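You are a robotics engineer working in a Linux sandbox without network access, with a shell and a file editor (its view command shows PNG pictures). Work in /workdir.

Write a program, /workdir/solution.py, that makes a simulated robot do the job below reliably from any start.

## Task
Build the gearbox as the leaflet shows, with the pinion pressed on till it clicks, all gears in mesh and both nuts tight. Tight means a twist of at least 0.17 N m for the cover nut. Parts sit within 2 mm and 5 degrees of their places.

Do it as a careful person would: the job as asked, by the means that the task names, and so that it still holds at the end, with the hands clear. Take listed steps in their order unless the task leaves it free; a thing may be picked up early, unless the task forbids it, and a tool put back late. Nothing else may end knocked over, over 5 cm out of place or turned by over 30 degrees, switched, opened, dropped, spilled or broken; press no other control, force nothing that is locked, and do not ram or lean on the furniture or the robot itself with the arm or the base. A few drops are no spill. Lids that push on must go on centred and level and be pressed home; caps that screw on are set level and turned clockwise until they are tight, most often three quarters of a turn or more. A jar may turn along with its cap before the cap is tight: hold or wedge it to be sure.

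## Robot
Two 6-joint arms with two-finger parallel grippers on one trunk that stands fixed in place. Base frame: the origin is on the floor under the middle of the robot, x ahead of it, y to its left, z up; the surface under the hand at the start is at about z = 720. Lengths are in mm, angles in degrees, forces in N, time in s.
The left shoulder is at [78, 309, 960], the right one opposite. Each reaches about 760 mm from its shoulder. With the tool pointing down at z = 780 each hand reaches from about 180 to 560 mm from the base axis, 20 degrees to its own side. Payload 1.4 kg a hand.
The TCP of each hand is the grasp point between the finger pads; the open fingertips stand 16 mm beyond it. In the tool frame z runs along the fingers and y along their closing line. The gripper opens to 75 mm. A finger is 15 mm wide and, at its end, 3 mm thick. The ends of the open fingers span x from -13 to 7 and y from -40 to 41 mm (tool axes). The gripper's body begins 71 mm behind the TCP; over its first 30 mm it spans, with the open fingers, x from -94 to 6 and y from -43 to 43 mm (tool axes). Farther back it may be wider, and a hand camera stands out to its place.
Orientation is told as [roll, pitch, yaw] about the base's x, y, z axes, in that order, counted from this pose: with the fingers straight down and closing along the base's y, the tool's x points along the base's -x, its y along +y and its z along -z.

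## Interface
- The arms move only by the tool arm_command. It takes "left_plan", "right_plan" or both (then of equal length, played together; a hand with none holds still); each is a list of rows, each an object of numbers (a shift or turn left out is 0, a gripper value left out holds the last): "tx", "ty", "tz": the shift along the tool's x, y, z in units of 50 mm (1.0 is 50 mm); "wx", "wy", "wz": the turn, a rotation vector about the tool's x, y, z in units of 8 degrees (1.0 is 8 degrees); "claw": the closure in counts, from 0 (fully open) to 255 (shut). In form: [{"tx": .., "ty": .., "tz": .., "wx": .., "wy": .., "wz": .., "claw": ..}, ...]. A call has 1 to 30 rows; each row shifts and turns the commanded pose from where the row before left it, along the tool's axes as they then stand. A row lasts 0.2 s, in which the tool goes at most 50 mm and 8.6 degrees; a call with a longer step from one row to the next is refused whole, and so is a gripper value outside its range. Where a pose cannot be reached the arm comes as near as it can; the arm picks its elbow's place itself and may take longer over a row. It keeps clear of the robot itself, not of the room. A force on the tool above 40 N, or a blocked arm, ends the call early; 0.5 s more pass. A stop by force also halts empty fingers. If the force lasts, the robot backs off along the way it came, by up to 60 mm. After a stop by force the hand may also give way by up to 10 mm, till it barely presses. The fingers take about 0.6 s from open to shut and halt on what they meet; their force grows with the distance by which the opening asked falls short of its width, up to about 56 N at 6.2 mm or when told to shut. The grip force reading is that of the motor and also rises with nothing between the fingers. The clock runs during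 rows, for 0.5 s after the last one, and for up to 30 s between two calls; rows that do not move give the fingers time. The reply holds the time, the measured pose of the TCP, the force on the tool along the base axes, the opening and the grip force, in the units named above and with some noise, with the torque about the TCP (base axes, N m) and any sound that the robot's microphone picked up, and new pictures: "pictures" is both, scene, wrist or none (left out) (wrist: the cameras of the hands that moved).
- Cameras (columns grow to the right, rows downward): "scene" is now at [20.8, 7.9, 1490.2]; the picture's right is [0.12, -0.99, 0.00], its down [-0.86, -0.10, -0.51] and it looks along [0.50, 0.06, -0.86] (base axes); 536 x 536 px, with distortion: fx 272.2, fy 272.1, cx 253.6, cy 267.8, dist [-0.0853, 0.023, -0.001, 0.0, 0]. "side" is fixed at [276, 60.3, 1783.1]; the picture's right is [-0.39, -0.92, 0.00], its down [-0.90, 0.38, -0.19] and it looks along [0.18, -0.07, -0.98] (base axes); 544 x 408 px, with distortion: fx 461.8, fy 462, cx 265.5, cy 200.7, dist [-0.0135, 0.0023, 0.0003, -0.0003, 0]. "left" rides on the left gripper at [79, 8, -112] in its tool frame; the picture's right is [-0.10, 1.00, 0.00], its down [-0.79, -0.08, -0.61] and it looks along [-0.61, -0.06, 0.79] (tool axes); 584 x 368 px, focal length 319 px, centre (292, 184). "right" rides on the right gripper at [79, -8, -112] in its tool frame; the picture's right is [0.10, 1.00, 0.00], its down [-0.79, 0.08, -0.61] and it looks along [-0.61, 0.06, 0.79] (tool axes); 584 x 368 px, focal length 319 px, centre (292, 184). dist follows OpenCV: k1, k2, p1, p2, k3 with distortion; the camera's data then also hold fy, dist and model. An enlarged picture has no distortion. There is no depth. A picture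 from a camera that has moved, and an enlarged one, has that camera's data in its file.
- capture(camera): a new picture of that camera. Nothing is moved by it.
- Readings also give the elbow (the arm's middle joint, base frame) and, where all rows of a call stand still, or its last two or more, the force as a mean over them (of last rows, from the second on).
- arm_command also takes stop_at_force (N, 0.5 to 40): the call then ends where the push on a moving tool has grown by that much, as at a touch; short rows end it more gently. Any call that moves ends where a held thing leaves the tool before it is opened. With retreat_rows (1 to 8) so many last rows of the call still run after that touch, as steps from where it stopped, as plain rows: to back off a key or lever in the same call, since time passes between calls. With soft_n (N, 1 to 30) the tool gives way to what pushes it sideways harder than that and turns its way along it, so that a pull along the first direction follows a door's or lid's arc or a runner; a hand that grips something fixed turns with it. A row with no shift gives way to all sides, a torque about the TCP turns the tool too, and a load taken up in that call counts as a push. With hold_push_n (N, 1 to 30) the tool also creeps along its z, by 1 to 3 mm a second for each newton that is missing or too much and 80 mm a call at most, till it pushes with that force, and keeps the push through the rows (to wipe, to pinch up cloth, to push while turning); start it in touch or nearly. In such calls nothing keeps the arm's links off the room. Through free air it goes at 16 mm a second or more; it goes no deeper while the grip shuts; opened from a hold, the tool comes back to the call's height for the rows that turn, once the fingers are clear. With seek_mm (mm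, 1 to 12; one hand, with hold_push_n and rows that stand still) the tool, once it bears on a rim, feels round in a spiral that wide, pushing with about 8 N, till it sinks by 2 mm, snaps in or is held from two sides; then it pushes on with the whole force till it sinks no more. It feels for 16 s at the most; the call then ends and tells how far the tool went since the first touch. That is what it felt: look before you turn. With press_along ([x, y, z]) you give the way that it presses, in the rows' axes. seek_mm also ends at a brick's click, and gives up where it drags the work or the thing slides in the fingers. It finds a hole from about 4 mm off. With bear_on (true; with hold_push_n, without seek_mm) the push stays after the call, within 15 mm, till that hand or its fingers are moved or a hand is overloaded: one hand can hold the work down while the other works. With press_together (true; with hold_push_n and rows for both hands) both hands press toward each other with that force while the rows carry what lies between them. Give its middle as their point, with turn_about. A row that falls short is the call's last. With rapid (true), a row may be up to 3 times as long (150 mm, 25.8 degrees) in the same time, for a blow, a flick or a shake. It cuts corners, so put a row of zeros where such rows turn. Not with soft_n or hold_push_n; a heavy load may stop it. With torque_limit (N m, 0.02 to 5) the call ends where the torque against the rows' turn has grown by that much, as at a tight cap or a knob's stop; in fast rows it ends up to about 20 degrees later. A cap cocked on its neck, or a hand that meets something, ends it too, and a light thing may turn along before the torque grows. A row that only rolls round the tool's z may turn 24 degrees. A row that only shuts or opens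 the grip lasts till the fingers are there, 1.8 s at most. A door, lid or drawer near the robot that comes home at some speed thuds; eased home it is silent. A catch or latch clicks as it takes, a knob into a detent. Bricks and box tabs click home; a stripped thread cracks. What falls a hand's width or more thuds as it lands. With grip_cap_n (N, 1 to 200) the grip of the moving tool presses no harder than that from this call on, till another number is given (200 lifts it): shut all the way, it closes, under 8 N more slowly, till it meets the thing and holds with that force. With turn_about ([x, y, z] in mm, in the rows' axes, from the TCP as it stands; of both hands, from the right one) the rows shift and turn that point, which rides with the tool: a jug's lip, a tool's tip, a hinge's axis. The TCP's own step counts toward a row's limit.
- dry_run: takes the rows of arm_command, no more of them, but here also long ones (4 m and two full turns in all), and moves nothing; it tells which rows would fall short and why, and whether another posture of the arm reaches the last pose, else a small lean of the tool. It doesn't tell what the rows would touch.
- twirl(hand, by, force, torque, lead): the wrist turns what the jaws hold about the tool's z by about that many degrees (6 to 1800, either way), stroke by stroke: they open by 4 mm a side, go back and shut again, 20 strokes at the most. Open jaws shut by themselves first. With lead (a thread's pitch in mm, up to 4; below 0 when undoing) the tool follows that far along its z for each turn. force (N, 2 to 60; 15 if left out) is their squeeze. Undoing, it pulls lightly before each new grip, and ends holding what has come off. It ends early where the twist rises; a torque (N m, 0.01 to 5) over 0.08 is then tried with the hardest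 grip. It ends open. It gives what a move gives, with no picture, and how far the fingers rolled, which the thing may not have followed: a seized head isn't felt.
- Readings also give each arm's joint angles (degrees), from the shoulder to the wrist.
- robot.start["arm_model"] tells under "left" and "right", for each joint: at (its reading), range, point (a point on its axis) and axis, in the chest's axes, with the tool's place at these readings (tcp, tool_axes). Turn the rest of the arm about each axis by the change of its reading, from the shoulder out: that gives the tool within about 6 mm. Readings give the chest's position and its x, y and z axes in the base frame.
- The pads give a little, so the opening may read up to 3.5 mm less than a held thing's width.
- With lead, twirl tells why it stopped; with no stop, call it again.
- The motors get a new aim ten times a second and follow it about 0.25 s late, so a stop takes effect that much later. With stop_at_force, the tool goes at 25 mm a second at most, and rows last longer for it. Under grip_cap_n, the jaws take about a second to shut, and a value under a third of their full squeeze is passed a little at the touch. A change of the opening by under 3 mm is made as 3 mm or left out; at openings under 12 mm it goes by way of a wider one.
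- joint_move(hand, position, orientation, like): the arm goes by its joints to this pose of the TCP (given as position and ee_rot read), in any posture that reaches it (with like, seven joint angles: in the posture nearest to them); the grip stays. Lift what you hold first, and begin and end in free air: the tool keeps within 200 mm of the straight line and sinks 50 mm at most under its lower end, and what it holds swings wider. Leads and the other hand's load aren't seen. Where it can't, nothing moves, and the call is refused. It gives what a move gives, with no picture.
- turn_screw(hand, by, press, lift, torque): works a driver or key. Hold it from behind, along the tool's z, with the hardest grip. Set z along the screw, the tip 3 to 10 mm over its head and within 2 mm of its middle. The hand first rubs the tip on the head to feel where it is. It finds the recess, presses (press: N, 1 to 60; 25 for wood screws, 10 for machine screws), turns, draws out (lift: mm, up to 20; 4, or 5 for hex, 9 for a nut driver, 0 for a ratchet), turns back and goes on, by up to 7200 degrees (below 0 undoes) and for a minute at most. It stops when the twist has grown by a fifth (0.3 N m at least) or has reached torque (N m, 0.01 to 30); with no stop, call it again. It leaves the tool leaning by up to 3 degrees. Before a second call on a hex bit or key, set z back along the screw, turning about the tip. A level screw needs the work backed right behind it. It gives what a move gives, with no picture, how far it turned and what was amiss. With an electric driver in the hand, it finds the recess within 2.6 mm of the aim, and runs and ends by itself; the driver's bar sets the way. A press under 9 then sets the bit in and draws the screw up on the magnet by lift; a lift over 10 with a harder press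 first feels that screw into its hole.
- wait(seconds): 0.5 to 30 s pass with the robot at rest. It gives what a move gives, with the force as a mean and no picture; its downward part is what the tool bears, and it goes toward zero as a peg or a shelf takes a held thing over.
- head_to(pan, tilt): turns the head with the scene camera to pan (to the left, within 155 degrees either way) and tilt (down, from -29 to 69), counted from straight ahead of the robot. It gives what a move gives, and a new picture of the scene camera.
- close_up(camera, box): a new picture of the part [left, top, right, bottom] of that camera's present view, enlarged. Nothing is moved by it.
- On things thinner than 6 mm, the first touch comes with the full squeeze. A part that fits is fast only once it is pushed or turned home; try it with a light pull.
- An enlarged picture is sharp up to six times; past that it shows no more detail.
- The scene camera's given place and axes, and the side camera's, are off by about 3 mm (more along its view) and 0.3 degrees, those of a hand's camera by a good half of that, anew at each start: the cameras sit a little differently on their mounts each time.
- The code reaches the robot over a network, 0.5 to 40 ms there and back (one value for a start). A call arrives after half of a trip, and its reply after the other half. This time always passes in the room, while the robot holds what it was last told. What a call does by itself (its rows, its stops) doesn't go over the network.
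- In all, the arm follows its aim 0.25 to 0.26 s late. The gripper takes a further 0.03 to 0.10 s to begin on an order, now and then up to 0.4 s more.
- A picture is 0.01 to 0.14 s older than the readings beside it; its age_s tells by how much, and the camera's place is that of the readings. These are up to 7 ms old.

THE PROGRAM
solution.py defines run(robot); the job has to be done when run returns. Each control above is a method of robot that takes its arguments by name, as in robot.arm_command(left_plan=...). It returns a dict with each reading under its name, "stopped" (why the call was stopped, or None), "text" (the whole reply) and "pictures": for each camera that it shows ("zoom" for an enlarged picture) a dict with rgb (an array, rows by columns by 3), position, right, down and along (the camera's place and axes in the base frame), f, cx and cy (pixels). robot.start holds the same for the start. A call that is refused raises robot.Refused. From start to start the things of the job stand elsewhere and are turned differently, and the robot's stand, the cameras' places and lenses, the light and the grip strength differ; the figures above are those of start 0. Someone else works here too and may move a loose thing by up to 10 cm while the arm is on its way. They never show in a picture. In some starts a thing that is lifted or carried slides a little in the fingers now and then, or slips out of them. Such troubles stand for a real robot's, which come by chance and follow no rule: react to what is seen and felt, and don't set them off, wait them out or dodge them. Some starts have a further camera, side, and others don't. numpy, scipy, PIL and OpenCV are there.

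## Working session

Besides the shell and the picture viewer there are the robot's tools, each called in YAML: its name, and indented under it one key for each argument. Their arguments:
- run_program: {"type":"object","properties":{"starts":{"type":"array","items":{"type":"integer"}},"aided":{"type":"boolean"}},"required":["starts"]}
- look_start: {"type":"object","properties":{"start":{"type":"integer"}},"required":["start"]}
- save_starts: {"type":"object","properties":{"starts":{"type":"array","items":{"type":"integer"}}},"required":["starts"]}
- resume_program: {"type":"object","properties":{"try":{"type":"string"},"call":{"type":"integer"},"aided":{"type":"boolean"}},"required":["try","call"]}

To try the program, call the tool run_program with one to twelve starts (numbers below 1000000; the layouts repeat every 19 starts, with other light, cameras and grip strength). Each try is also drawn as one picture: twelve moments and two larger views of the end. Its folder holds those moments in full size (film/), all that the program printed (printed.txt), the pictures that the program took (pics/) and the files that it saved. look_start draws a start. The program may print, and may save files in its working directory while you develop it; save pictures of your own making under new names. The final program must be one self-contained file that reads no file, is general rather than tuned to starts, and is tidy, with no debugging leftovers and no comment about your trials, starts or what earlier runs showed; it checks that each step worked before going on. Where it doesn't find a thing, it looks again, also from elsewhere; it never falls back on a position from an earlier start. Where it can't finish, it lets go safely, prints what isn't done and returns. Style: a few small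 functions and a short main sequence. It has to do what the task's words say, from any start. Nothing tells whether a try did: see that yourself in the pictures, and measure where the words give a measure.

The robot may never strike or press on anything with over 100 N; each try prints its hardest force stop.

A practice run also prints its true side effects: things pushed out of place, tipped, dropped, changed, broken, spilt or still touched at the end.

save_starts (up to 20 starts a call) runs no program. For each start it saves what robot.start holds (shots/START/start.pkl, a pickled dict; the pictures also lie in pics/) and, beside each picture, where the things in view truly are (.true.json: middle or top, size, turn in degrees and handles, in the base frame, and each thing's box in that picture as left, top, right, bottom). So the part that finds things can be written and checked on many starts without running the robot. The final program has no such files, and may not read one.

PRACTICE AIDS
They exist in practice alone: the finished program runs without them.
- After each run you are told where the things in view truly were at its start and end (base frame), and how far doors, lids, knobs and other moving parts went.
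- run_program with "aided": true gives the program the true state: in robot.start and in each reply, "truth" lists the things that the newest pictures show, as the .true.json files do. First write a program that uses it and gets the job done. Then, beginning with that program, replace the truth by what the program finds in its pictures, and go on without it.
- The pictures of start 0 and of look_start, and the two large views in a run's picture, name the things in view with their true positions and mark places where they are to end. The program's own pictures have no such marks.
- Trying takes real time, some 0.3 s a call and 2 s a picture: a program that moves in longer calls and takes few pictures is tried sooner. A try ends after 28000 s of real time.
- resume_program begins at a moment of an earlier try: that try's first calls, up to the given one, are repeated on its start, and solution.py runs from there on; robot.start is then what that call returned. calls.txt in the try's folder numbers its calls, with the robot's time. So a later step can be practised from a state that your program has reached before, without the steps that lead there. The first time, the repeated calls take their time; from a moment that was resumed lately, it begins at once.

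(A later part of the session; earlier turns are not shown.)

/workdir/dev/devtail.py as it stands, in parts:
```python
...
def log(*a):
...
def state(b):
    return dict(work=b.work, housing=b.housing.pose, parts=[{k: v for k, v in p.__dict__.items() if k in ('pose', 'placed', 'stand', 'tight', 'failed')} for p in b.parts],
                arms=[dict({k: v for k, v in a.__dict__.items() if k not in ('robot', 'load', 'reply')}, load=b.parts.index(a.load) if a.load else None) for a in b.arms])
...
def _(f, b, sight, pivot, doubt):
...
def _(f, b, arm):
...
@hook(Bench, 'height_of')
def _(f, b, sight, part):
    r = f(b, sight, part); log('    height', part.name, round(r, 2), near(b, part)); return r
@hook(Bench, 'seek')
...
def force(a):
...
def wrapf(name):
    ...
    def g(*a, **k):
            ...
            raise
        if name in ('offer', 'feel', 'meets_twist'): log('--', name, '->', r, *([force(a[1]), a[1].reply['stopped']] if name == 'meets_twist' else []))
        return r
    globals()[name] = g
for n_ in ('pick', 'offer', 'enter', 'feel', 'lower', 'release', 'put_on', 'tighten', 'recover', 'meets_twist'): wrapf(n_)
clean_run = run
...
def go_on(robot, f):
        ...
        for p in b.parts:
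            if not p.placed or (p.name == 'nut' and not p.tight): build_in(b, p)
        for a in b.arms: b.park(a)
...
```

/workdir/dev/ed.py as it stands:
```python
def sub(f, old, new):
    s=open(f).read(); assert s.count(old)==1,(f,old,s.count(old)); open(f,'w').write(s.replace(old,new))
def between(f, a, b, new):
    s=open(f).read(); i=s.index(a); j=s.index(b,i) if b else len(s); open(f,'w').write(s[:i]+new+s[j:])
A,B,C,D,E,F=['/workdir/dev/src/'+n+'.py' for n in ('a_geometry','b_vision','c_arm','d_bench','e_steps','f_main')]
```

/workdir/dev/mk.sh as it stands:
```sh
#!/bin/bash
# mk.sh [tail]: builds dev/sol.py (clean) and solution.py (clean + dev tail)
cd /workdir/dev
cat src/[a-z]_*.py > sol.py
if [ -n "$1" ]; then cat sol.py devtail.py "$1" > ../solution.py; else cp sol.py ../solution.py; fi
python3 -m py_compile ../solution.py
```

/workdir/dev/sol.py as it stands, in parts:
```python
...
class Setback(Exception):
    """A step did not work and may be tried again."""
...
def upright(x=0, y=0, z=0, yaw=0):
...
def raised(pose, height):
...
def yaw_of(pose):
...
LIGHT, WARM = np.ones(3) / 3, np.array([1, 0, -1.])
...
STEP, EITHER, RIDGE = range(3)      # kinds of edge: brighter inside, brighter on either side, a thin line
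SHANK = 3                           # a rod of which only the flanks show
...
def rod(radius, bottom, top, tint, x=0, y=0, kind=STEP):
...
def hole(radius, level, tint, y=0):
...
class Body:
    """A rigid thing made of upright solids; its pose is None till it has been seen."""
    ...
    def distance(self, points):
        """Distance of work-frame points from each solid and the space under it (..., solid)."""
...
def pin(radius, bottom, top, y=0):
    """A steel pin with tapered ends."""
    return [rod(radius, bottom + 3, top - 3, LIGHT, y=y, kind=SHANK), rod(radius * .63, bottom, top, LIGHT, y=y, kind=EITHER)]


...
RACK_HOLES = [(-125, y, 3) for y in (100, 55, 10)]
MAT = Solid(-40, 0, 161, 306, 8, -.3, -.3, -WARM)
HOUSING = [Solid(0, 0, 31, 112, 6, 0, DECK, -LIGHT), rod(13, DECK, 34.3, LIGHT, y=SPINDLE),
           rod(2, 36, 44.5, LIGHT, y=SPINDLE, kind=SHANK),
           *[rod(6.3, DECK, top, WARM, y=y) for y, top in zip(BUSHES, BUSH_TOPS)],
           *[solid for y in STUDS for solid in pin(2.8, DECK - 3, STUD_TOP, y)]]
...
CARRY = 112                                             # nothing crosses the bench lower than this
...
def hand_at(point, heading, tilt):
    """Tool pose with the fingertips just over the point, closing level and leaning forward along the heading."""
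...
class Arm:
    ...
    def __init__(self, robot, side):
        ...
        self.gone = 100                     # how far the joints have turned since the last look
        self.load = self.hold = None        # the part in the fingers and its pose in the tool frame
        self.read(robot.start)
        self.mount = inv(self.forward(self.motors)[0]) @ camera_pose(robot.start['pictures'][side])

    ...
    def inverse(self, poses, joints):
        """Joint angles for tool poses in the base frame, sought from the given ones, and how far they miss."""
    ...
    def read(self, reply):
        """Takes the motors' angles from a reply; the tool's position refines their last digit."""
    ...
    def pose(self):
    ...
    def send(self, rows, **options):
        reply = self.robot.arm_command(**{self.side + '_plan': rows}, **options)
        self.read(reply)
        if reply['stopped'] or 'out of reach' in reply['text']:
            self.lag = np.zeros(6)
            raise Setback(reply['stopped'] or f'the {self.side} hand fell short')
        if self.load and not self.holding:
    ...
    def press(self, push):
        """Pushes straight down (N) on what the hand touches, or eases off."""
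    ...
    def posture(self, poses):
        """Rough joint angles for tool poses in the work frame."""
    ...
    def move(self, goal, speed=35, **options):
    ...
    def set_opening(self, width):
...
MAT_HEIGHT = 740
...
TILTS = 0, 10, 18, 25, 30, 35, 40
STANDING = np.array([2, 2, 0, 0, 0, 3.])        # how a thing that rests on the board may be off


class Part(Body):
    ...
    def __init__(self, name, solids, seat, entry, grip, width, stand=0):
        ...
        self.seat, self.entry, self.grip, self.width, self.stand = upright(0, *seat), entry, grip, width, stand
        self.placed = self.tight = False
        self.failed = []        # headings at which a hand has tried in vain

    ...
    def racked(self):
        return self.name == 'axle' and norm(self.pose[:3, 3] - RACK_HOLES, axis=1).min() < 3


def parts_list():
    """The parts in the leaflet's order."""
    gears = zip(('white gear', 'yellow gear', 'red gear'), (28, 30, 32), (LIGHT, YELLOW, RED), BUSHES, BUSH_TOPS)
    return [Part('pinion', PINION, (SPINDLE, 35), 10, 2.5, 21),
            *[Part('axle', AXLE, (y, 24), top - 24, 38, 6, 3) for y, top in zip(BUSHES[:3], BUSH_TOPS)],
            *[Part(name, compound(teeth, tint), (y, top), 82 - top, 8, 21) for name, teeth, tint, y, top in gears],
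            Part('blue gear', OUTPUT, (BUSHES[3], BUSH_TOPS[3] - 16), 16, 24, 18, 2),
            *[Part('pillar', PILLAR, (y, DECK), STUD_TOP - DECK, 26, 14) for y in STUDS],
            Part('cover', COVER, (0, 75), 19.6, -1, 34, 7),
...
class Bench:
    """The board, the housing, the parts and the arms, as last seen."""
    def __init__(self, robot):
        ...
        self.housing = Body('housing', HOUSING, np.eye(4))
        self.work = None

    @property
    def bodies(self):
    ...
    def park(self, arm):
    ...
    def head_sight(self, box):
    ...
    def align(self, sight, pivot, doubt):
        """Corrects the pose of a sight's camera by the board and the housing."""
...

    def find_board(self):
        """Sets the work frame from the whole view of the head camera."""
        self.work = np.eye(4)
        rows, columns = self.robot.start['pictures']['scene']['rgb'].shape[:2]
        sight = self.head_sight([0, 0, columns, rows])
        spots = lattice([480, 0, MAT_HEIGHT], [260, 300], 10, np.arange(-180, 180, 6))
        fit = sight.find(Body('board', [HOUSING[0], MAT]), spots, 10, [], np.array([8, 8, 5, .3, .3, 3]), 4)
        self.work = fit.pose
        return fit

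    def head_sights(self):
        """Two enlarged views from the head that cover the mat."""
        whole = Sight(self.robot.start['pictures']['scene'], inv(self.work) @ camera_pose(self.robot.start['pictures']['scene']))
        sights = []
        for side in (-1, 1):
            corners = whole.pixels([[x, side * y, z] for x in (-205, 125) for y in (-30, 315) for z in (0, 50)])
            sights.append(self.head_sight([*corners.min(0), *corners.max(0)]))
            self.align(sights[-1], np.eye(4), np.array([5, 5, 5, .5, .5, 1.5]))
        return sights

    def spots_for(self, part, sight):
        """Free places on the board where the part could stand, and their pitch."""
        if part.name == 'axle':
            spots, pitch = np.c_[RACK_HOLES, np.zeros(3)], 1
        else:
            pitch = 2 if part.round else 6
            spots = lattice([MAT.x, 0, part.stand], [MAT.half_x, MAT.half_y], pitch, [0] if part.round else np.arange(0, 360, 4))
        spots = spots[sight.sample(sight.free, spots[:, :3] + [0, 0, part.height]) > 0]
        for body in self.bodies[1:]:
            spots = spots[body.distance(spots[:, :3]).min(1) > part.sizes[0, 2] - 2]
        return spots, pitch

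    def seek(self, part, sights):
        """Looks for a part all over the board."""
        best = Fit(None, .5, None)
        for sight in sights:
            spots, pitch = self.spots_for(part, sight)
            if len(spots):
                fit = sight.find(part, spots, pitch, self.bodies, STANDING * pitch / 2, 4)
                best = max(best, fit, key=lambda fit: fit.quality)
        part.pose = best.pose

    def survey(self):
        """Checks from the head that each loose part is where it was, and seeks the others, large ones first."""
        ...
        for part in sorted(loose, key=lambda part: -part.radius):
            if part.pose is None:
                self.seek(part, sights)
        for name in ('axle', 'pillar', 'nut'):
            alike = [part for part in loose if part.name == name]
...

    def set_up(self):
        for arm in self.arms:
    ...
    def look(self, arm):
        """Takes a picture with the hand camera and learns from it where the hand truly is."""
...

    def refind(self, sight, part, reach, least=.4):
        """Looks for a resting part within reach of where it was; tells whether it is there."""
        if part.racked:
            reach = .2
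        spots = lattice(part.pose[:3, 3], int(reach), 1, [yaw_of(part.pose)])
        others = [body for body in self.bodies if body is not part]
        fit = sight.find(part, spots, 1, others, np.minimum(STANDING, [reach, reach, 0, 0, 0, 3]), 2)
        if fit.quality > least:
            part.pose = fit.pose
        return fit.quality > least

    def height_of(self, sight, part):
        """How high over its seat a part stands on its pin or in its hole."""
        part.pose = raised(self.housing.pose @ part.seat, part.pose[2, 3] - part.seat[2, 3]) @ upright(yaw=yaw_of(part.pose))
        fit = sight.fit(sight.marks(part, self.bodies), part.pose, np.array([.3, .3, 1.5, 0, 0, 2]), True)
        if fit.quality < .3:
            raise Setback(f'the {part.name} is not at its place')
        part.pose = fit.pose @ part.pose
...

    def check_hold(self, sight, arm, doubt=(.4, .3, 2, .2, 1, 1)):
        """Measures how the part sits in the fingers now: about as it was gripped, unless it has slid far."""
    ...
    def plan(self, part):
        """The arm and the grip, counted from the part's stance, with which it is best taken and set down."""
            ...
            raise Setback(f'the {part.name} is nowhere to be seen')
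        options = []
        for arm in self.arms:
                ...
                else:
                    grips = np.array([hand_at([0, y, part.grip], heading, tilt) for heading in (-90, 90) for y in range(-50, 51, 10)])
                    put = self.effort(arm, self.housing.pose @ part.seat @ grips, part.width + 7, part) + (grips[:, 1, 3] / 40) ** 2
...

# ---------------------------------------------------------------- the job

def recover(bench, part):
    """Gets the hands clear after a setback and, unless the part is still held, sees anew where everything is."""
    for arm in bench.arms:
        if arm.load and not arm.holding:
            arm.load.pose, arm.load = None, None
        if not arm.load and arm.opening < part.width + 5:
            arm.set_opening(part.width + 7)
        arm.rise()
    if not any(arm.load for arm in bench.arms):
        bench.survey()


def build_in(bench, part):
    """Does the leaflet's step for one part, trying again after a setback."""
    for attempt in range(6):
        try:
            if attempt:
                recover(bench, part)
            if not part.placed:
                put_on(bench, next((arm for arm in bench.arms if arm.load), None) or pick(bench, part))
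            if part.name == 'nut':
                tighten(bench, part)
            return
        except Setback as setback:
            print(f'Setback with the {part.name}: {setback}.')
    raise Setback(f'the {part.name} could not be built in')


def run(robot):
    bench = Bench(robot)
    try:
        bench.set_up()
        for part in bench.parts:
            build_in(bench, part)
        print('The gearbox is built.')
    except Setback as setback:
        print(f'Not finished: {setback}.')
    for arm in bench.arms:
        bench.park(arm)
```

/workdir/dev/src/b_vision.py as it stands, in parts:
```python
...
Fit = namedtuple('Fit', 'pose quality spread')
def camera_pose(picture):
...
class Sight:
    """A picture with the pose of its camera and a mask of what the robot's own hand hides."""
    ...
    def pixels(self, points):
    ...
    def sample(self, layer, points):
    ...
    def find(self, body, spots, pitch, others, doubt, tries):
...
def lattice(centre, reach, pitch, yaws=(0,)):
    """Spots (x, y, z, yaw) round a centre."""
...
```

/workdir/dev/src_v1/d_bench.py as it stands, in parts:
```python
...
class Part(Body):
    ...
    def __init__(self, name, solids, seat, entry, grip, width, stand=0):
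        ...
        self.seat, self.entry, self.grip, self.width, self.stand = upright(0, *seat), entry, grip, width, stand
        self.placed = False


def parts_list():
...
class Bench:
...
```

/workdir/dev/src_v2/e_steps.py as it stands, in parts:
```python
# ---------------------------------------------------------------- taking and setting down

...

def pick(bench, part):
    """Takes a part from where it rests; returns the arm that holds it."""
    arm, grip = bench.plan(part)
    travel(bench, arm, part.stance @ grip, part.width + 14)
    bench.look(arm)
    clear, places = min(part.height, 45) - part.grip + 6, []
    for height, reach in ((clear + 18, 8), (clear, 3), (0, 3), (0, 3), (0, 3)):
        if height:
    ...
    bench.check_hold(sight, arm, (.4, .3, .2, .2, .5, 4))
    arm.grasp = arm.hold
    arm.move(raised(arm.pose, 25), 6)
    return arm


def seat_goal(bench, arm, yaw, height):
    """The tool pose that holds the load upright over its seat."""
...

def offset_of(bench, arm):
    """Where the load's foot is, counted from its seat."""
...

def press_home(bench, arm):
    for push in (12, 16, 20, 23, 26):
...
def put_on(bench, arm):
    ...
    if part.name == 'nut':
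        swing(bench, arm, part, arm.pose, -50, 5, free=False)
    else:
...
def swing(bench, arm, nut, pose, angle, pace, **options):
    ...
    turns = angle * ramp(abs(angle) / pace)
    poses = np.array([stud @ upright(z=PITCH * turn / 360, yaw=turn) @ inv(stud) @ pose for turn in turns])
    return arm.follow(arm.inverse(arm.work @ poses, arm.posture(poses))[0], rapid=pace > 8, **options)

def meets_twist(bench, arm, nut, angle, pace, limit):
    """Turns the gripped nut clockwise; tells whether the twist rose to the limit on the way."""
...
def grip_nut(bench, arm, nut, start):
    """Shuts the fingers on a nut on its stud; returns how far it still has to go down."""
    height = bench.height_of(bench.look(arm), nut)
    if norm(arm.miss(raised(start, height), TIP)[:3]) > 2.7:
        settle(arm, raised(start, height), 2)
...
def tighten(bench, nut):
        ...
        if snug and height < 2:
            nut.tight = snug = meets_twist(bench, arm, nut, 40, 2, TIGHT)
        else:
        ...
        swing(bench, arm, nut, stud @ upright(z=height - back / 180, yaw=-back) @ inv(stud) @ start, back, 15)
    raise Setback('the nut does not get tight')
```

```bash
cd /workdir/runs; grep -vE "^\[[0-9]+ [0-9]+\] move" 026_start22/dev.log | cut -c1-190 | sed -n 118,215p
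```

```text
    refind axle q0.72 [-125.08   54.78    3.      0.     -0.     -0.34] 
[101 137] look l q0.70 sd0.15 corr [ 0.77  0.26  1.82 -0.02 -0.14 -0.03] tip [-123.62   54.59   58.62]
    refind axle q0.62 [-125.04   54.8     3.     -0.      0.     -0.47] 
[103 139] look l q0.68 sd0.15 corr [-0.48 -0.75  0.78  0.04  0.02  0.02] tip [-125.44   54.26   45.43]
    refind axle q0.60 [-125.18   54.8     3.      0.     -0.     -0.99] 
[104 141] open 0 -> 4.8 53.0 
[105 141] look l q0.67 sd0.15 corr [ 0.11  0.21 -0.09  0.04 -0.04 -0.04] tip [-125.52   54.45   45.13]
    hold q0.65/0.68  change [-0.02  0.18 -0.09 -0.02 -0.1  -0.04] mid [-125.37   54.52] foot 2.9 lean 0.1 true (-125.0, 55.0, 3.0, -90.0, 0)
-- put_on
[106 143] STATE put_on
-- offer
[109 148] look l q0.82 sd0.40 corr [ 6.2  -6.59  2.56 -0.01  0.18 -0.1 ] tip [  8.5    4.79 160.88] load [  8.91   4.98 118.68   0.16  -0.39   0.11]
    hold q0.71/0.80  change [ 0.04 -0.23 -0.09 -0.11 -0.1  -0.05] mid [8.7  4.72] foot 118.6 lean 0.5 true (9.0, 5.0, 119.0, -89.0, 0)
-- offer -> 0
-- enter
[111 151] look l q0.77 sd0.14 corr [-5.82  3.3   0.96  0.04  0.16  0.04] tip [-6.88 12.22 91.73] load [-7.14 12.19 49.43  0.05  0.46 -0.09]
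    hold q0.84/0.77  change [ 0.14 -0.24 -0.01 -0.12 -0.29  0.02] mid [-6.91 11.98] foot 49.4 lean 0.2 true (-7.0, 12.0, 49.0, -89.0, 1)
[113 152] look l q0.77 sd0.15 corr [ 1.07 -0.4   0.35 -0.06 -0.06 -0.03] tip [ 0.56 11.13 90.58] load [ 0.6  11.16 48.27  0.36 -0.03  0.12]
    hold q0.82/0.81  change [-1.18  0.49 -0.24  0.61  1.41  0.05] mid [ 0.12 11.16] foot 48.0 lean 1.7 true (1.0, 11.0, 48.0, -89.0, 1)
-- feel
[115 156] press 5 at [-0.16  9.41 30.92 -0.32  0.29 -0.25] F[1.5, -0.2, 0.2] T[-0.03, -0.06, 0.0] 
[116 156] look l q0.78 sd0.11 corr [-1.    0.66  1.25  0.02 -0.12  0.01] tip [-0.84 10.5  74.74] load [-1.07 10.09 32.17 -0.3   0.17 -0.24]
-- feel -> True
-- lower
[118 159] press 5 at [-1.04  9.19 22.09 -0.19  0.22 -0.12] F[0.0, -0.3, 5.0] T[-0.03, 0.0, 0.03] 
[119 159] look l q0.77 sd0.10 corr [ 0.1   0.89  1.68 -0.1  -0.03  0.05] tip [-0.67 10.41 66.33] load [-0.92 10.   23.76 -0.3   0.19 -0.07]
    hold q0.81/0.80  change [ 0.91 -0.1   0.15 -0.38 -0.97 -0.02] mid [-0.41 10.25] foot 23.9 lean 1.0 true (0.0, 10.0, 24.0, -89.0, 1)
-- release
[120 161] press 0 at [ 0.63  9.66 28.09 -0.72 -0.88 -0.09] F[-1.9, 0.5, -0.5] T[0.0, 0.0, 0.01] 
[121 162] open 13 -> 12.6 0.1 
[123 164] look l q0.78 sd0.15 corr [ 0.25 -0.27 -5.05  0.13  0.3   0.01] tip [ 3.86  8.54 91.17]
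    height axle 0.45 (0.0, 10.0, 24.0, -89.0, 0)
-- pick
[123 164] STATE pick
===== axle left tilt 25 heading -30
[126 169] look l q0.75 sd0.21 corr [-6.36  7.53 -8.94 -0.04 -0.12  0.02] tip [-130.77   18.37  106.36]
[128 171] look l q0.73 sd0.16 corr [ 0.44  0.4   3.32 -0.02 -0.09 -0.01] tip [-124.43   10.67   79.25]
    refind axle q0.73 [-125.05    9.8     3.      0.      0.     -0.03] 
[130 172] look l q0.73 sd0.15 corr [ 0.19  0.24  1.   -0.03 -0.02 -0.03] tip [-125.17    9.85   60.18]
    refind axle q0.73 [-125.13    9.77    3.      0.     -0.     -0.04] 
[134 176] look l q0.72 sd0.14 corr [-0.69 -0.61 -0.08  0.07 -0.03  0.03] tip [-125.65    9.91   43.71]
    refind axle q0.55 [-125.01    9.78    3.     -0.      0.     -0.1 ] 
[135 177] open 0 -> 4.8 52.6 
[136 177] look l q0.71 sd0.14 corr [-0.13  0.11 -0.02  0.04  0.02  0.02] tip [-124.33    9.19   43.9 ]
    hold q0.58/0.45  change [ 0.08  0.    0.06  0.04  0.06 -0.1 ] mid [-125.      9.63] foot 3.1 lean 0.1 true (-125.0, 10.0, 3.0, -90.0, 0)
-- put_on
[137 180] STATE put_on
-- offer
[140 184] look l q0.82 sd0.46 corr [ 6.17 -8.83  3.26 -0.1   0.11 -0.15] tip [  7.41 -33.17 161.84] load [  7.15 -32.88 120.99  -0.14  -0.6    4.53]
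    hold q0.68/0.79  change [ 0.38 -0.26 -0.22 -0.26 -0.48 -0.01] mid [  6.98 -32.96] foot 120.8 lean 1.1 true (7.0, -33.0, 121.0, -85.0, 1)
-- offer -> 5
-- enter
[142 188] look l q0.81 sd0.17 corr [-6.71  4.41  0.29  0.01  0.05  0.1 ] tip [ -6.5  -21.36  97.17] load [ -7.21 -21.34  56.11  -0.37   0.07   5.15]
    hold q0.83/0.85  change [-0.22 -0.06  0.39  0.1   0.15  0.04] mid [ -7.32 -21.26] foot 56.5 lean 0.3 true (-7.0, -21.0, 56.0, -84.0, 0)
[144 189] look l q0.80 sd0.19 corr [ 0.95 -0.93  0.26 -0.01  0.01 -0.03] tip [  0.88 -22.25  98.08] load [ -0.06 -21.88  57.41   0.31   0.21   5.21]
    hold q0.75/0.80  change [-0.31  0.06 -0.25  0.14  0.39  0.03] mid [ -0.05 -22.05] foot 57.2 lean 0.8 true (0.0, -22.0, 57.0, -84.0, 0)
-- feel
[146 193] press 5 at [ -0.94 -25.03  32.45   0.25   0.84   4.91] F[-0.8, 0.4, 1.0] T[-0.04, -0.07, -0.01] 
[147 193] look l q0.80 sd0.14 corr [ 0.18  1.53  1.98  0.03 -0.12  0.04] tip [  0.65 -23.76  75.34] load [ -0.68 -23.47  34.42   0.28   0.72   4.95]
-- feel -> True
-- lower
[149 197] press 5 at [  0.   -24.47  22.51   0.27   0.38   5.2 ] F[-1.6, 1.3, 4.7] T[0.01, -0.03, -0.02] 
[150 197] look l q0.79 sd0.13 corr [-0.35  0.8   1.61 -0.01 -0.06  0.04] tip [  0.74 -23.96  65.05] load [ -0.31 -23.68  24.12   0.26   0.32   5.24]
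    hold q0.92/0.92  change [ 0.13  0.29 -0.02  0.03 -0.01 -0.06] mid [ -0.02 -23.53] foot 24.1 lean 0.4 true (0.0, -24.0, 24.0, -84.0, 0)
-- release
[151 199] press 0 at [  0.92 -22.83  29.33   0.23   0.21   5.28] F[0.5, -1.1, 0.0] T[0.08, 0.03, 0.02] 
[152 200] open 13 -> 12.6 0.1 
[154 202] look l q0.80 sd0.18 corr [ 0.38 -1.53 -4.99  0.07  0.28 -0.02] tip [  3.88 -25.51  91.19]
    height axle 2.99 (0.0, -23.0, 24.0, -85.0, 0)
SETBACK in put_on the axle stands too high
-- recover
[154 202] STATE recover
    refind axle q0.65 [ -2.25 -23.86  26.99  -0.    -0.     5.59] 
    refind white gear q0.90 [ -24.93 -174.96    0.     -0.     -0.     -0.01] 
    refind yellow gear q0.00 False NOT THERE
    refind yellow gear q0.79 [ 54.99 255.02   0.     0.    -0.     0.01] 
    refind red gear q0.00 False NOT THERE
    refind red gear q0.76 [-29.93 190.06   0.     0.    -0.     0.04] 
    refind blue gear q0.69 [  60.13 -255.14    2.     -0.     -0.    158.7 ] 
    refind pillar q0.00 False NOT THERE
    refind pillar q0.88 [-44.95 261.96  -0.    -0.    -0.     0.53] 
    refind pillar q0.84 [ -44.93 -262.04   -0.     -0.     -0.     -1.08] 
    refind cover q0.83 [-134.89 -175.04    7.      0.      0.      0.03] 
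    refind nut q0.00 False NOT THERE
    refind nut q0.70 [-135.06  254.88   -0.     -0.      0.     -0.61] 
    refind nut q0.00 False NOT THERE
    refind nut q0.72 [-135.12  194.9    -0.     -0.      0.      0.19] 
-- pick
[158 207] STATE pick
===== axle left tilt 25 heading -25
[160 215] look l q0.80 sd0.24 corr [ 0.94  0.39  1.12  0.06 -0.15  0.14] tip [  3.95 -23.89 115.61]
[162 217] look l q0.81 sd0.18 corr [-1.64  0.55 -1.18 -0.04  0.11 -0.22] tip [ -6.49 -23.47  96.44]
    refind axle q0.43 [ -6.06 -20.79  26.99   0.    -0.     5.58] 
[164 218] look l q0.81 sd0.15 corr [-1.97 -0.32 -0.04 -0.01  0.11 -0.03] tip [ -6.67 -19.85  81.82]
    refind axle q0.37 [ -3.4  -17.29  26.99   0.    -0.     5.58] NOT THERE
SETBACK in pick the axle is not where it was
-- recover
[164 218] STATE recover
```

```bash
cd /workdir/dev; python3 - <<'EOF'
from ed import *
sub(A, "return [rod(radius, bottom + 3, top - 3, LIGHT, y=y, kind=SHANK), rod(radius * .63, bottom, top, LIGHT, y=y, kind=EITHER)]",
       "return [rod(radius * .63, bottom, top, LIGHT, y=y, kind=EITHER), rod(radius, bottom + 3, top - 3, LIGHT, y=y, kind=SHANK)]")
sub(C, '''        reply = self.robot.arm_command(**{self.side + '_plan': rows}, **options)
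''', '''        try:
            reply = self.robot.arm_command(**{self.side + '_plan': rows}, **options)
        except self.robot.Refused as refusal:
            raise Setback(str(refusal))
''')
sub(D, '''        self.failed = []        # headings''', '''        self.slack = {'axle': 6, 'pillar': 6, 'nut': entry}.get(name, 3)     # seen higher over its seat, it is not on
        self.failed = []        # headings''')
sub(D, '''        return self.name == 'axle' and norm(self.pose[:3, 3] - RACK_HOLES, axis=1).min() < 3
''', '''        return self.name == 'axle' and norm(self.pose[:3, 3] - RACK_HOLES, axis=1).min() < 3

    @property
    def mounted(self):
        """Whether it is on its pin or in its hole, at whatever height."""
        return norm((self.pose - self.seat)[:2, 3]) < 3

    @property
    def seated(self):
        return self.pose is not None and self.mounted and (self.pose - self.seat)[2, 3] < self.slack
''')
between(D, '    def find_board', '    def survey', '''    def find_board(self):
        """Sets the work frame from the whole view of the head camera, turning the head if the board is not in it."""
        spots = lattice([480, 0, MAT_HEIGHT], [260, 300], 10, np.arange(-180, 180, 6))
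        for pan in (None, 0, 25, -25):
            if pan is not None:
                self.view = self.robot.head_to(pan=pan, tilt=55)['pictures']['scene']
            sight = self.head_sight([0, 0, *self.view['rgb'].shape[1::-1]])
            fit = sight.find(Body('board', [HOUSING[0], MAT]), spots, 10, [], np.array([8, 8, 5, .3, .3, 3]), 4)
            if fit.quality > .3:
                self.work = fit.pose
                return fit
        raise Setback('the board is nowhere to be seen')

    def head_sights(self):
        """Two enlarged views from the head that cover the mat."""
        whole = Sight(self.view, inv(self.work) @ camera_pose(self.view))
        sights = []
        for side in (-1, 1):
            corners = whole.pixels([[x, side * y, z] for x in (-205, 125) for y in (-30, 315) for z in (0, 50)])
            sights.append(self.head_sight([*corners.min(0), *corners.max(0)]))
            self.align(sights[-1], np.eye(4), np.array([5, 5, 5, .5, .5, 1.5]))
        return sights

    def spots_for(self, part):
        """Sets of free places where the part could stand, each with its pitch."""
        yield np.array([[*part.seat[:2, 3], part.seat[2, 3] + height, 0] for height in np.arange(0, part.entry + 1)]), 1
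        if part.name == 'axle':
            places = [(np.c_[RACK_HOLES, np.zeros(3)], 1)]
        elif part.round:
            places = [(lattice([MAT.x, 0, part.stand], [MAT.half_x, MAT.half_y], 2), 2)]
        else:
            places = [(lattice([MAT.x, 0, z], [MAT.half_x, MAT.half_y], 6, np.arange(0, 360, 4)), 6) for z in (part.stand, 0)]
        for spots, pitch in places:
            for body in self.bodies[1:]:
                spots = spots[body.distance(spots[:, :3]).min(1) > part.sizes[0, 2] - 2]
            yield spots, pitch

    def seek(self, part, sights):
        """Looks for a part all over the board."""
        best = Fit(None, .55 if part.radius < 15 else .45, None)
        for spots, pitch in self.spots_for(part):
            for sight in sights:
                seen = spots[sight.sample(sight.free, spots[:, :3] + [0, 0, part.height]) > 0]
                if len(seen):
                    fit = sight.find(part, seen, pitch, self.bodies, STANDING * pitch / 2, 4)
                    best = max(best, fit, key=lambda fit: fit.quality)
        part.pose = best.pose

''')
sub(D, "        self.work = None\n", "        self.work, self.view = np.eye(4), robot.start['pictures']['scene']\n")
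between(D, '    def refind', '    def check_hold', '''    def refind(self, sight, part, reach, least=.4):
        """Looks for a resting part within reach of where it was; tells whether it is there."""
        doubt = MOUNTED if part.mounted else STANDING * [.1, .1, 0, 0, 0, 1] if part.racked else STANDING
        spots = lattice(part.pose[:3, 3], reach if doubt is STANDING else 0, 1, [yaw_of(part.pose)])
        fit = sight.find(part, spots, 1, [body for body in self.bodies if body is not part], doubt, 2 if len(spots) > 1 else 0)
        if fit.quality > least:
            part.pose = fit.pose
        return fit.quality > least

    def height_of(self, sight, part, guess):
        """How high over its seat a part stands on its pin or in its hole."""
        part.pose = raised(part.seat, guess) @ upright(yaw=yaw_of(part.pose))
        if not self.refind(sight, part, 0, .3):
            raise Setback(f'the {part.name} is not at its place')
        return (part.pose - part.seat)[2, 3]

''')
sub(D, '''may be off
''', '''may be off
MOUNTED = np.array([.3, .3, 1.5, 0, 0, 3])      # and one that sits on its pin or in its hole
''')
EOF
grep -n "housing.pose" src/*.py
```

```text
src/d_bench.py:252:        poses = np.array([self.housing.pose @ part.seat @ upright(yaw=yaw) @ inv(hold) for yaw in yaws])
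src/d_bench.py:270:                    put = self.effort(arm, self.housing.pose @ part.seat @ grips, part.width + 7, part) + (grips[:, 1, 3] / 40) ** 2
src/d_bench.py:283:                poses = np.array([self.housing.pose @ nut.seat @ hand_at([0, 0, nut.grip], heading, tilt) for heading in headings])
src/e_steps.py:56:    return bench.housing.pose @ arm.load.seat @ upright(z=height, yaw=yaw) @ inv(arm.hold)
src/e_steps.py:61:    return (inv(bench.housing.pose @ arm.load.seat) @ arm.pose @ arm.hold)[:3, 3]
src/e_steps.py:71:    return yaw + wrap(-yaw_of(inv(bench.housing.pose) @ driver.pose) * 12 / teeth - yaw, 360 / teeth)
src/e_steps.py:170:    stud = bench.housing.pose @ nut.seat
src/e_steps.py:216:        stud = bench.housing.pose @ nut.seat
```

```bash
cd /workdir/dev; python3 - <<'EOF'
from ed import *
import re
for f in (D,E):
    s=open(f).read()
    s=s.replace('inv(bench.housing.pose @ arm.load.seat)','inv(arm.load.seat)').replace('inv(bench.housing.pose) @ driver.pose','driver.pose')
    s=s.replace('self.housing.pose @ ','').replace('bench.housing.pose @ ','')
    open(f,'w').write(s)
between(D, '    def spots_for', '    def set_up', '''    def spots_for(self, part):
        """Sets of places where the part could stand, each with their pitch and how far the part may be off."""
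        if part is next(other for other in self.parts if not other.placed):
            yield np.array([[*part.seat[:2, 3], part.seat[2, 3] + height, 0] for height in (0, 6, 9)]), 1, MOUNTED
        if part.name == 'axle':
            places = [(np.c_[RACK_HOLES, np.zeros(3)], 1)]
        elif part.round:
            places = [(lattice([MAT.x, 0, part.stand], [MAT.half_x, MAT.half_y], 2), 2)]
        else:
            places = [(lattice([MAT.x, 0, z], [MAT.half_x, MAT.half_y], 6, np.arange(0, 360, 4)), 6) for z in (part.stand, 0)]
        for spots, pitch in places:
            for body in self.bodies[1:]:
                spots = spots[body.distance(spots[:, :3]).min(1) > part.sizes[0, 2] - 2]
            yield spots, pitch, STANDING * pitch / 2

    def seek(self, part, sights):
        """Looks for a part all over the board."""
        best = Fit(None, .55 if part.radius < 15 else .45, None)
        for spots, pitch, doubt in self.spots_for(part):
            for sight in sights:
                seen = spots[sight.sample(sight.free, spots[:, :3] + [0, 0, part.height]) > 0]
                if len(seen):
                    best = max(best, sight.find(part, seen, pitch, self.bodies, doubt, 4), key=lambda fit: fit.quality)
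            if best.quality > .7:
                break
        part.pose = best.pose

    def survey(self):
        """Checks from the head that each loose part is where it was, and seeks the others, large ones first."""
        for arm in self.arms:
            self.park(arm)
        sights = self.head_sights()
        loose = [part for part in self.parts if not part.placed]
        for part in loose:
            if part.pose is not None and not any(self.refind(sight, part, 2, .5) for sight in sights):
                part.pose = None
        for part in sorted(loose, key=lambda part: -part.radius):
            if part.pose is None:
                self.seek(part, sights)
        for name in ('axle', 'pillar', 'nut'):
            alike = [part for part in loose if part.name == name and not part.mounted]
            poses = sorted((part.pose for part in alike), key=lambda pose: np.inf if pose is None else -pose[1, 3])
            for part, pose in zip(alike, poses):
                part.pose = pose

''')
sub(D, "        return norm((self.pose - self.seat)[:2, 3]) < 3\n", "        return self.pose is not None and norm((self.pose - self.seat)[:2, 3]) < 3\n")
sub(D, "        return self.pose is not None and self.mounted and (self", "        return self.mounted and (self")
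sub(D, "        self.placed = self.tight = False\n", "        self.placed = False\n        self.fast = name not in ('pinion', 'nut')       # these two must first click or be tightened\n")
sub(D, '''        if part.pose is None:
            raise Setback(f'the {part.name} is nowhere to be seen')
        options = []''', '''        options = []''')
sub(D, "hand_at([0, y, part.grip], heading, tilt) for heading in (-90, 90) for y in range(-50, 51, 10)])",
       "hand_at([0, y, max(part.grip, 1 - part.pose[2, 3])], heading, tilt)\n                                      for heading in (-90, 90) for y in range(-50, 51, 10)])")

sub(E, '''def pick(bench, part):
    """Takes a part from where it rests; returns the arm that holds it."""
''', '''def search(bench, part):
    """Looks with the hand cameras for a part that the head does not see."""
    for arm, side in zip(bench.arms, (1, -1)):
        for y, heading in ((150, -45), (200, 10)):
            travel(bench, arm, hand_at([-60, side * y, 0], side * heading, 10))
            bench.seek(part, [bench.look(arm)])
            if part.pose is not None:
                return
    raise Setback(f'the {part.name} is nowhere to be seen')


def pick(bench, part):
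    """Takes a part from where it rests; returns the arm that holds it."""
    if part.pose is None:
        search(bench, part)
''')
sub(E, '''    arm.grasp = arm.hold
    arm.move(raised(arm.pose, 25), 6)
''', '''    arm.grasp, arm.taken_at = arm.hold, arm.pose
    arm.move(raised(arm.pose, 25), 6)
''')
sub(C, '''        self.load = self.hold = None        # the part in the fingers and its pose in the tool frame
''', '''        self.load = self.taken_at = None    # the part in the fingers, and the tool's pose when it was taken
        self.grasp = self.hold = None       # its pose in the tool frame, as gripped and as last seen
''')
s=open(E).read()
s=s.replace('offset_of(bench, arm)','offset_of(arm)').replace('seat_goal(bench, arm','seat_goal(arm').replace('swing(bench, arm','swing(arm').replace('meets_twist(bench, arm','meets_twist(arm')
open(E,'w').write(s)
sub(E, '''    bench.look(arm)
    return offset_of(arm)[2] < started
''', '''    bench.look(arm)
    return offset_of(arm)[2] < started and norm(offset_of(arm)[:2]) < 5
''')
between(E, 'def press_home', '# ------', '''def press_home(arm):
    for push in (12, 16, 20, 23, 26):
        arm.load.fast = 'snap' in arm.press(push)['text']
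        if arm.load.fast:
            return
    raise Setback('the pinion does not click')


def release(arm):
    part = arm.load
    arm.press(0)
    part.pose, arm.load = arm.pose @ arm.hold, None
    arm.set_opening(part.width + 7)
    arm.move(raised(arm.pose, 25), 6)


def put_on(bench, arm):
    """Sets the load in its place and checks that it stays there."""
    part = arm.load
    yaw = offer(bench, arm)
    enter(bench, arm, yaw)
    if part.name == 'nut':
        swing(arm, part, arm.pose, -50, 5, free=False)
    else:
        lower(bench, arm, yaw)
    if part.name == 'pinion':
        press_home(arm)
    release(arm)
    bench.height_of(bench.look(arm), part, part.entry - 2 if part.name == 'nut' else 0)
    part.placed = part.seated
    if not part.placed:
        raise Setback(f'the {part.name} stands too high')


def put_back(bench, arm):
    """Returns the load to where it was taken."""
    travel(bench, arm, arm.taken_at)
    for height in (22, 22, 0):
        bench.look(arm)
        arm.move(raised(arm.taken_at, height), 6, free=height > 0)
    release(arm)


''')
sub(E, "    height = bench.height_of(bench.look(arm), nut)\n", "    height = bench.height_of(bench.look(arm), nut, (nut.pose - nut.seat)[2, 3])\n")
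s=open(E).read().replace('nut.tight','nut.fast'); open(E,'w').write(s)
between(E, '        stud = nut.seat\n        swing', "    raise Setback('the nut does not", '''        swing(arm, nut, nut.seat @ upright(z=height - back / 180, yaw=-back) @ inv(nut.seat) @ start, back, 15)
''')
sub(E, '''    stud = nut.seat
''', '')
sub(E, "[stud @ upright(z=PITCH * turn / 360, yaw=turn) @ inv(stud) @ pose", "[nut.seat @ upright(z=PITCH * turn / 360, yaw=turn) @ inv(nut.seat) @ pose")
open(F,'w').write('''
# ---------------------------------------------------------------- the job

def clear_hands(bench, part, keep):
    """Lifts the hands off the work; a part that is still held is kept or put back."""
    for arm in bench.arms:
        if arm.load and not arm.holding:
            arm.load.pose, arm.load = None, None
        if arm.load and arm.load.fast and arm.load.name == 'pinion':
            release(arm)
        if not arm.load and arm.opening < part.width + 5:
            arm.set_opening(part.width + 7)
        arm.rise()
        if arm.load and not keep:
            put_back(bench, arm)


def recover(bench, part, keep):
    """After a setback, sees anew where everything is, unless the part is still in the hand."""
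    clear_hands(bench, part, keep)
    if not any(arm.load for arm in bench.arms):
        part.placed = False
        bench.survey()
        part.placed = part.seated and (part.fast or part.name == 'nut')


def build_in(bench, part):
    """Does the leaflet's step for one part, trying again after a setback."""
    for attempt in range(8):
        try:
            if attempt:
                recover(bench, part, keep=attempt % 3 > 0)
            if not part.placed:
                put_on(bench, next((arm for arm in bench.arms if arm.load), None) or pick(bench, part))
            if not part.fast:
                tighten(bench, part)
            return
        except Setback as setback:
            print(f'Setback with the {part.name}: {setback}.')
    clear_hands(bench, part, keep=False)
    raise Setback(f'the {part.name} could not be built in')


def run(robot):
    bench = Bench(robot)
    try:
        bench.set_up()
        for part in bench.parts:
            build_in(bench, part)
        print('The gearbox is built.')
    except Setback as setback:
        left = [part.name for part in bench.parts if not (part.placed and part.fast)]
        print(f'Stopped, as {setback}. Not done: {", ".join(left)}.')
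    for arm in bench.arms:
        bench.park(arm)
''')
s=open('devtail.py').read()
s=s.replace("def _(f, b, sight, part):\n    r = f(b, sight, part); log('    height'", "def _(f, b, sight, part, g):\n    r = f(b, sight, part, g); log('    height'")
s=s.replace("'stand', 'tight', 'failed'","'stand', 'fast', 'failed'").replace("if not p.placed or (p.name == 'nut' and not p.tight)","if not (p.placed and p.fast)")
s=s.replace("force(a[1]), a[1].reply['stopped']","force(a[0]), a[0].reply['stopped']").replace("'recover', 'meets_twist'):","'recover', 'meets_twist', 'put_back', 'search'):")
open('devtail.py','w').write(s)
EOF
./mk.sh x0.py; sed -n '/^def seat_goal/,/^def lower/p' src/e_steps.py; sed -n '/^PITCH/,$p' src/e_steps.py
```

```text
def seat_goal(arm, yaw, height):
    """The tool pose that holds the load upright over its seat."""
    return arm.load.seat @ upright(z=height, yaw=yaw) @ inv(arm.hold)


def offset_of(arm):
    """Where the load's foot is, counted from its seat."""
    return (inv(arm.load.seat) @ arm.pose @ arm.hold)[:3, 3]


def meshing_yaw(bench, sight, part, yaw):
    """The nearest yaw at which a gear's teeth stand over the gaps of the gear that drives it."""
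    gears = [gear for gear in bench.parts if gear.solids[0].teeth]
    if part not in gears[1:]:
        return yaw
    driver, teeth = gears[gears.index(part) - 1], part.solids[0].teeth
    bench.refind(sight, driver, 1)
    return yaw + wrap(-yaw_of(driver.pose) * 12 / teeth - yaw, 360 / teeth)


def offer(bench, arm):
    """Brings the load to high over its pin or hole; returns the yaw at which it is to go on."""
    part = arm.load
    yaws, cost = bench.setting_effort(arm, part, arm.hold)
    yaw = yaws[np.argmin(cost)]
    travel(bench, arm, seat_goal(arm, yaw, part.entry))
    sight = bench.look(arm)
    bench.check_hold(sight, arm)
    return meshing_yaw(bench, sight, part, yaw)


def feel(bench, arm):
    """Bears on the rim and nudges the load toward its hole; tells whether it sank in."""
    started = arm.load.entry - (1 if arm.load.name == 'nut' else 3)
    arm.press(5)
    for _ in range(8):
        offset = offset_of(arm)
        if offset[2] < started - FLEX or norm(offset[:2]) > 5:
            break
        arm.lean(arm.wind_up([*-.45 * unit(offset[:2]), 0, 0, 0, 0]))
    bench.look(arm)
    return offset_of(arm)[2] < started and norm(offset_of(arm)[:2]) < 5


def enter(bench, arm, yaw):
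    """Starts the load on its pin or in its hole. The camera judges distance least well, so later tries vary it."""
    part = arm.load
    for farther in (0, 0, 2, -4, 6, -8, 4):
        arm.grasp = frame(farther * unit(TIP - arm.mount[:3, 3])) @ arm.grasp
        for _ in range(3):
            arm.move(seat_goal(arm, yaw, part.entry + 7), 8)
            bench.check_hold(bench.look(arm), arm)
            if norm(offset_of(arm) - [0, 0, part.entry + 7]) < 5:
                break
        for _ in range(3):
            arm.move(seat_goal(arm, yaw, part.entry - 3), 3, free=False)
            if offset_of(arm)[2] < part.entry + 1:
                break
        if norm(offset_of(arm)[:2]) < 4 and feel(bench, arm):
            return
        arm.press(0)
    part.failed.append(yaw_of(arm.pose @ FINGERS_DOWN))
    raise Setback(f'the {part.name} does not find its hole')


def lower(bench, arm, yaw):
PITCH = 1
SNUG, TIGHT = .15, .25      # N m


def swing(arm, nut, pose, angle, pace, **options):
    """Turns the hand from the pose about the nut's stud, along the thread, at pace degrees a row."""
    turns = angle * ramp(abs(angle) / pace)
    poses = np.array([nut.seat @ upright(z=PITCH * turn / 360, yaw=turn) @ inv(nut.seat) @ pose for turn in turns])
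    return arm.follow(arm.inverse(arm.work @ poses, arm.posture(poses))[0], rapid=pace > 8, **options)


def meets_twist(arm, nut, angle, pace, limit):
    """Turns the gripped nut clockwise; tells whether the twist rose to the limit on the way."""
    try:
        reply = swing(arm, nut, arm.pose, -angle, pace, free=False, torque_limit=limit)
    except Setback as stop:
        if 'torque' not in str(stop):
            raise
        return True
    return reply[arm.side + '_torque'][2] > limit


def grip_nut(bench, arm, nut, start):
    """Shuts the fingers on a nut on its stud; returns how far it still has to go down."""
    height = bench.height_of(bench.look(arm), nut, (nut.pose - nut.seat)[2, 3])
    if norm(arm.miss(raised(start, height), TIP)[:3]) > 2.7:
        settle(arm, raised(start, height), 2)
    arm.set_opening(0)
    if abs(arm.opening - nut.width) > 3:
        raise Setback('the fingers missed the nut')
    return height


def tighten(bench, nut):
    """Runs a nut down stroke by stroke, and with a fresh grip turns it slowly till it is tight."""
    arm, start, angle = bench.plan_strokes(nut)
    height, snug = nut.pose[2, 3] - nut.seat[2, 3], False
    travel(bench, arm, start, nut.width + 12)
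    for lift in (15, 0):
        bench.look(arm)
        arm.move(raised(start, height + lift), 8)
    for _ in range(int(1.5 * 360 * nut.entry / PITCH / angle)):
        height = grip_nut(bench, arm, nut, start)
        if snug and height < 2:
            nut.fast = snug = meets_twist(arm, nut, 40, 2, TIGHT)
        else:
            snug = meets_twist(arm, nut, angle, 14, SNUG)
        arm.set_opening(nut.width + 12)
        if nut.fast:
            return arm.move(raised(arm.pose, 25), 6)
        back = wrap(yaw_of(start @ inv(arm.pose)) - 150) + 150
        swing(arm, nut, nut.seat @ upright(z=height - back / 180, yaw=-back) @ inv(nut.seat) @ start, back, 15)
    raise Setback('the nut does not get tight')
```

```bash
cd /workdir/dev; python3 - <<'EOF'
from ed import *
sub(F, '''        if arm.load and arm.load.fast and arm.load.name == 'pinion':
            release(arm)
''', '')
sub(F, '''        bench.survey()
''', '''        bench.survey()
        if part.pose is None:
            search(bench, part)
''')
sub(E, '''    if part.pose is None:
        search(bench, part)
''', '''    if part.pose is None:
        raise Setback(f'the {part.name} has not been seen')
''')
EOF
./mk.sh x0.py; cat > u15.py <<'EOF'
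from u7 import *
for s in (0,5,2,12,7):
    b=nominal(s,5); out=[]
    for arm,side in zip(b.arms,(1,-1)):
        for y,h in ((150,-45),(200,10)):
            g=raised(hand_at([-60,side*y,0],side*h,10),CARRY); j,m=arm.inverse(arm.work@g,arm.posture(g)); out.append((np.round(j).astype(int).tolist(),round(float(m),1)))
    print(s,b.work[:2,3],out)
    for p in b.parts[5:]: a,g=b.plan(p)
print(b.arms[0].limits.T)
EOF
python3 u15.py
```

```text
0 [547. -10.] [([21, 45, 66, 59, 86, -23], 0.0), ([14, 41, 73, 57, 94, 23], 0.0), ([19, 43, 69, 58, 86, -26], 0.0), ([11, 40, 75, 56, 94, 21], 0.0)]
5 [547. -10.] [([21, 45, 66, 60, 86, -23], 0.0), ([14, 41, 73, 57, 94, 23], 0.0), ([19, 43, 69, 58, 86, -26], 0.0), ([11, 40, 75, 56, 94, 21], 0.0)]
2 [397. -60.] [([37, 21, 105, 45, 89, -7], 0.0), ([28, 15, 112, 45, 96, 38], 0.0), ([19, 9, 119, 42, 86, -25], 0.0), ([7, 7, 122, 41, 93, 17], 0.0)]
12 [397. -10.] [([31, 15, 112, 43, 88, -14], 0.0), ([20, 11, 118, 43, 95, 30], 0.0), ([28, 13, 115, 43, 87, -17], 0.0), ([17, 9, 119, 42, 94, 26], 0.0)]
7 [497. -60.] [([30, 39, 77, 55, 87, -15], 0.0), ([22, 34, 85, 53, 95, 32], 0.0), ([14, 29, 93, 50, 85, -30], 0.0), ([5, 27, 95, 48, 93, 15], 0.0)]
[[-148.  -88.    2.  -88.    2. -118.]
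 [ 173.  118.  175.   88.  178.  118.]]
```

run_program:
  starts: [100,103]
  aided: true

```text
start 100: the program ran to its end; ended at 894 s after 584 calls; force stops 0; side effects: none; picture: runs/027_start100/film.png
truly, at the start (base frame, mm): gear axle middle [422.0, 90.0, 772.0], turned -90.0 degrees; gear axle middle [422.0, 45.0, 772.0], turned -90.0 degrees; gear axle middle [422.0, 0.0, 772.0], turned -90.0 degrees; white gear middle [522.0, -185.0, 748.0], turned -90.0 degrees; yellow gear middle [602.0, 245.0, 748.0], turned -90.0 degrees; red gear middle [517.0, 180.0, 748.0], turned -90.0 degrees; blue output gear middle [607.0, -265.0, 769.0], turned -90.0 degrees; cover pillar middle [502.0, 252.0, 760.0], turned -90.0 degrees; cover pillar middle [502.0, -272.0, 760.0], turned -90.0 degrees; bearing cover middle [412.0, -185.0, 752.0], turned -90.0 degrees; motor pinion middle [612.0, 160.0, 746.0], turned -90.0 degrees; cover nut middle [412.0, 245.0, 746.0], turned -90.0 degrees; cover nut middle [412.0, 185.0, 746.0], turned -90.0 degrees; motor spindle middle [547.0, 62.0, 779.0], turned to 0.0 degrees (shut 0.0, open 360.0); grey work board middle [507.0, -10.0, 739.0], turned -90.0 degrees; motor housing middle [547.0, -10.0, 784.0], turned -90.0 degrees
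truly, at the end (base frame, mm): gear axle middle [547.0, 32.0, 793.0], turned -90.0 degrees; gear axle middle [547.0, 0.0, 793.0], turned -103.0 degrees; gear axle middle [547.0, -33.0, 793.0], turned -93.0 degrees; white gear middle [547.0, 32.0, 784.0], turned -25.0 degrees; yellow gear middle [547.0, 0.0, 791.0], turned -83.0 degrees; red gear middle [547.0, -34.0, 798.0], turned -135.0 degrees; blue output gear middle [547.0, -68.0, 808.0], turned -74.0 degrees; cover pillar middle [547.0, 87.0, 794.0], turned -109.0 degrees; cover pillar middle [547.0, -109.0, 794.0], turned -21.0 degrees; bearing cover middle [547.0, -9.0, 820.0], turned -90.0 degrees; motor pinion middle [547.0, 62.0, 781.0], turned -151.0 degrees; cover nut middle [548.0, 87.0, 826.0], turned -113.0 degrees; cover nut middle [547.0, -109.0, 826.0], turned -132.0 degrees
truly, parts that move: motor spindle turns from 0 (shut) to 360 (open) degrees: 0 at the start, -0.1 to 3.8 on the way, 3.8 at the end
Setback with the yellow gear: the yellow gear is not where it was.
The gearbox is built.

start 103: the program ran to its end; ended at 346 s after 213 calls; force stops 0; side effects: none; picture: runs/027_start103/film.png
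truly, at the start (base frame, mm): gear axle middle [272.0, 190.0, 772.0], turned -90.0 degrees; gear axle middle [272.0, 145.0, 772.0], turned -90.0 degrees; gear axle middle [272.0, 100.0, 772.0], turned -90.0 degrees; white gear middle [372.0, -85.0, 748.0], turned -90.0 degrees; yellow gear middle [452.0, 345.0, 748.0], turned -90.0 degrees; red gear middle [367.0, 280.0, 748.0], turned -90.0 degrees; blue output gear middle [457.0, -165.0, 769.0], turned -90.0 degrees; cover pillar middle [352.0, 352.0, 760.0], turned -90.0 degrees; cover pillar middle [352.0, -172.0, 760.0], turned -90.0 degrees; bearing cover middle [262.0, -85.0, 752.0], turned -90.0 degrees; motor pinion middle [462.0, 260.0, 746.0], turned -90.0 degrees; cover nut middle [262.0, 345.0, 746.0], turned -90.0 degrees; cover nut middle [262.0, 285.0, 746.0], turned -90.0 degrees; motor spindle middle [397.0, 162.0, 779.0], turned to 0.0 degrees (shut 0.0, open 360.0); motor housing middle [397.0, 90.0, 784.0], turned -90.0 degrees; grey work board middle [357.0, 90.0, 739.0], turned -90.0 degrees
truly, at the end (base frame, mm): gear axle middle [422.0, 111.0, 777.0], turned -157.0 degrees; gear axle middle [397.0, 131.0, 793.0], turned -82.0 degrees; gear axle middle [397.0, 100.0, 793.0], turned -77.0 degrees; white gear middle [372.0, -85.0, 748.0], turned -90.0 degrees; yellow gear middle [452.0, 345.0, 748.0], turned -90.0 degrees; red gear middle [367.0, 280.0, 748.0], turned -90.0 degrees; blue output gear middle [457.0, -165.0, 769.0], turned -90.0 degrees; cover pillar middle [352.0, 352.0, 760.0], turned -90.0 degrees; cover pillar middle [352.0, -172.0, 760.0], turned -90.0 degrees; bearing cover middle [262.0, -85.0, 752.0], turned -90.0 degrees; motor pinion middle [397.0, 162.0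, 781.0], turned -149.0 degrees; cover nut middle [262.0, 345.0, 746.0], turned -90.0 degrees; cover nut middle [262.0, 285.0, 746.0], turned -90.0 degrees
truly, parts that move: motor spindle turns from 0 (shut) to 360 (open) degrees: 0 at the start, 0 to 0.9 on the way, 0.9 at the end
Setback with the axle: stopped in row 8 (left hand): the held thing left the tool; the commanded pose is now the measured one.
Setback with the axle: the axle has not been seen.
Setback with the axle: the axle is nowhere to be seen.
Setback with the axle: the axle is nowhere to be seen.
Setback with the axle: the axle is nowhere to be seen.
Setback with the axle: the axle is nowhere to be seen.
Setback with the axle: the axle is nowhere to be seen.
Setback with the axle: the axle is nowhere to be seen.
Setback with the axle: the axle is nowhere to be seen.
Stopped, as the axle could not be built in. Not done: axle, white gear, yellow gear, red gear, blue gear, pillar, pillar, cover, nut, nut.
```

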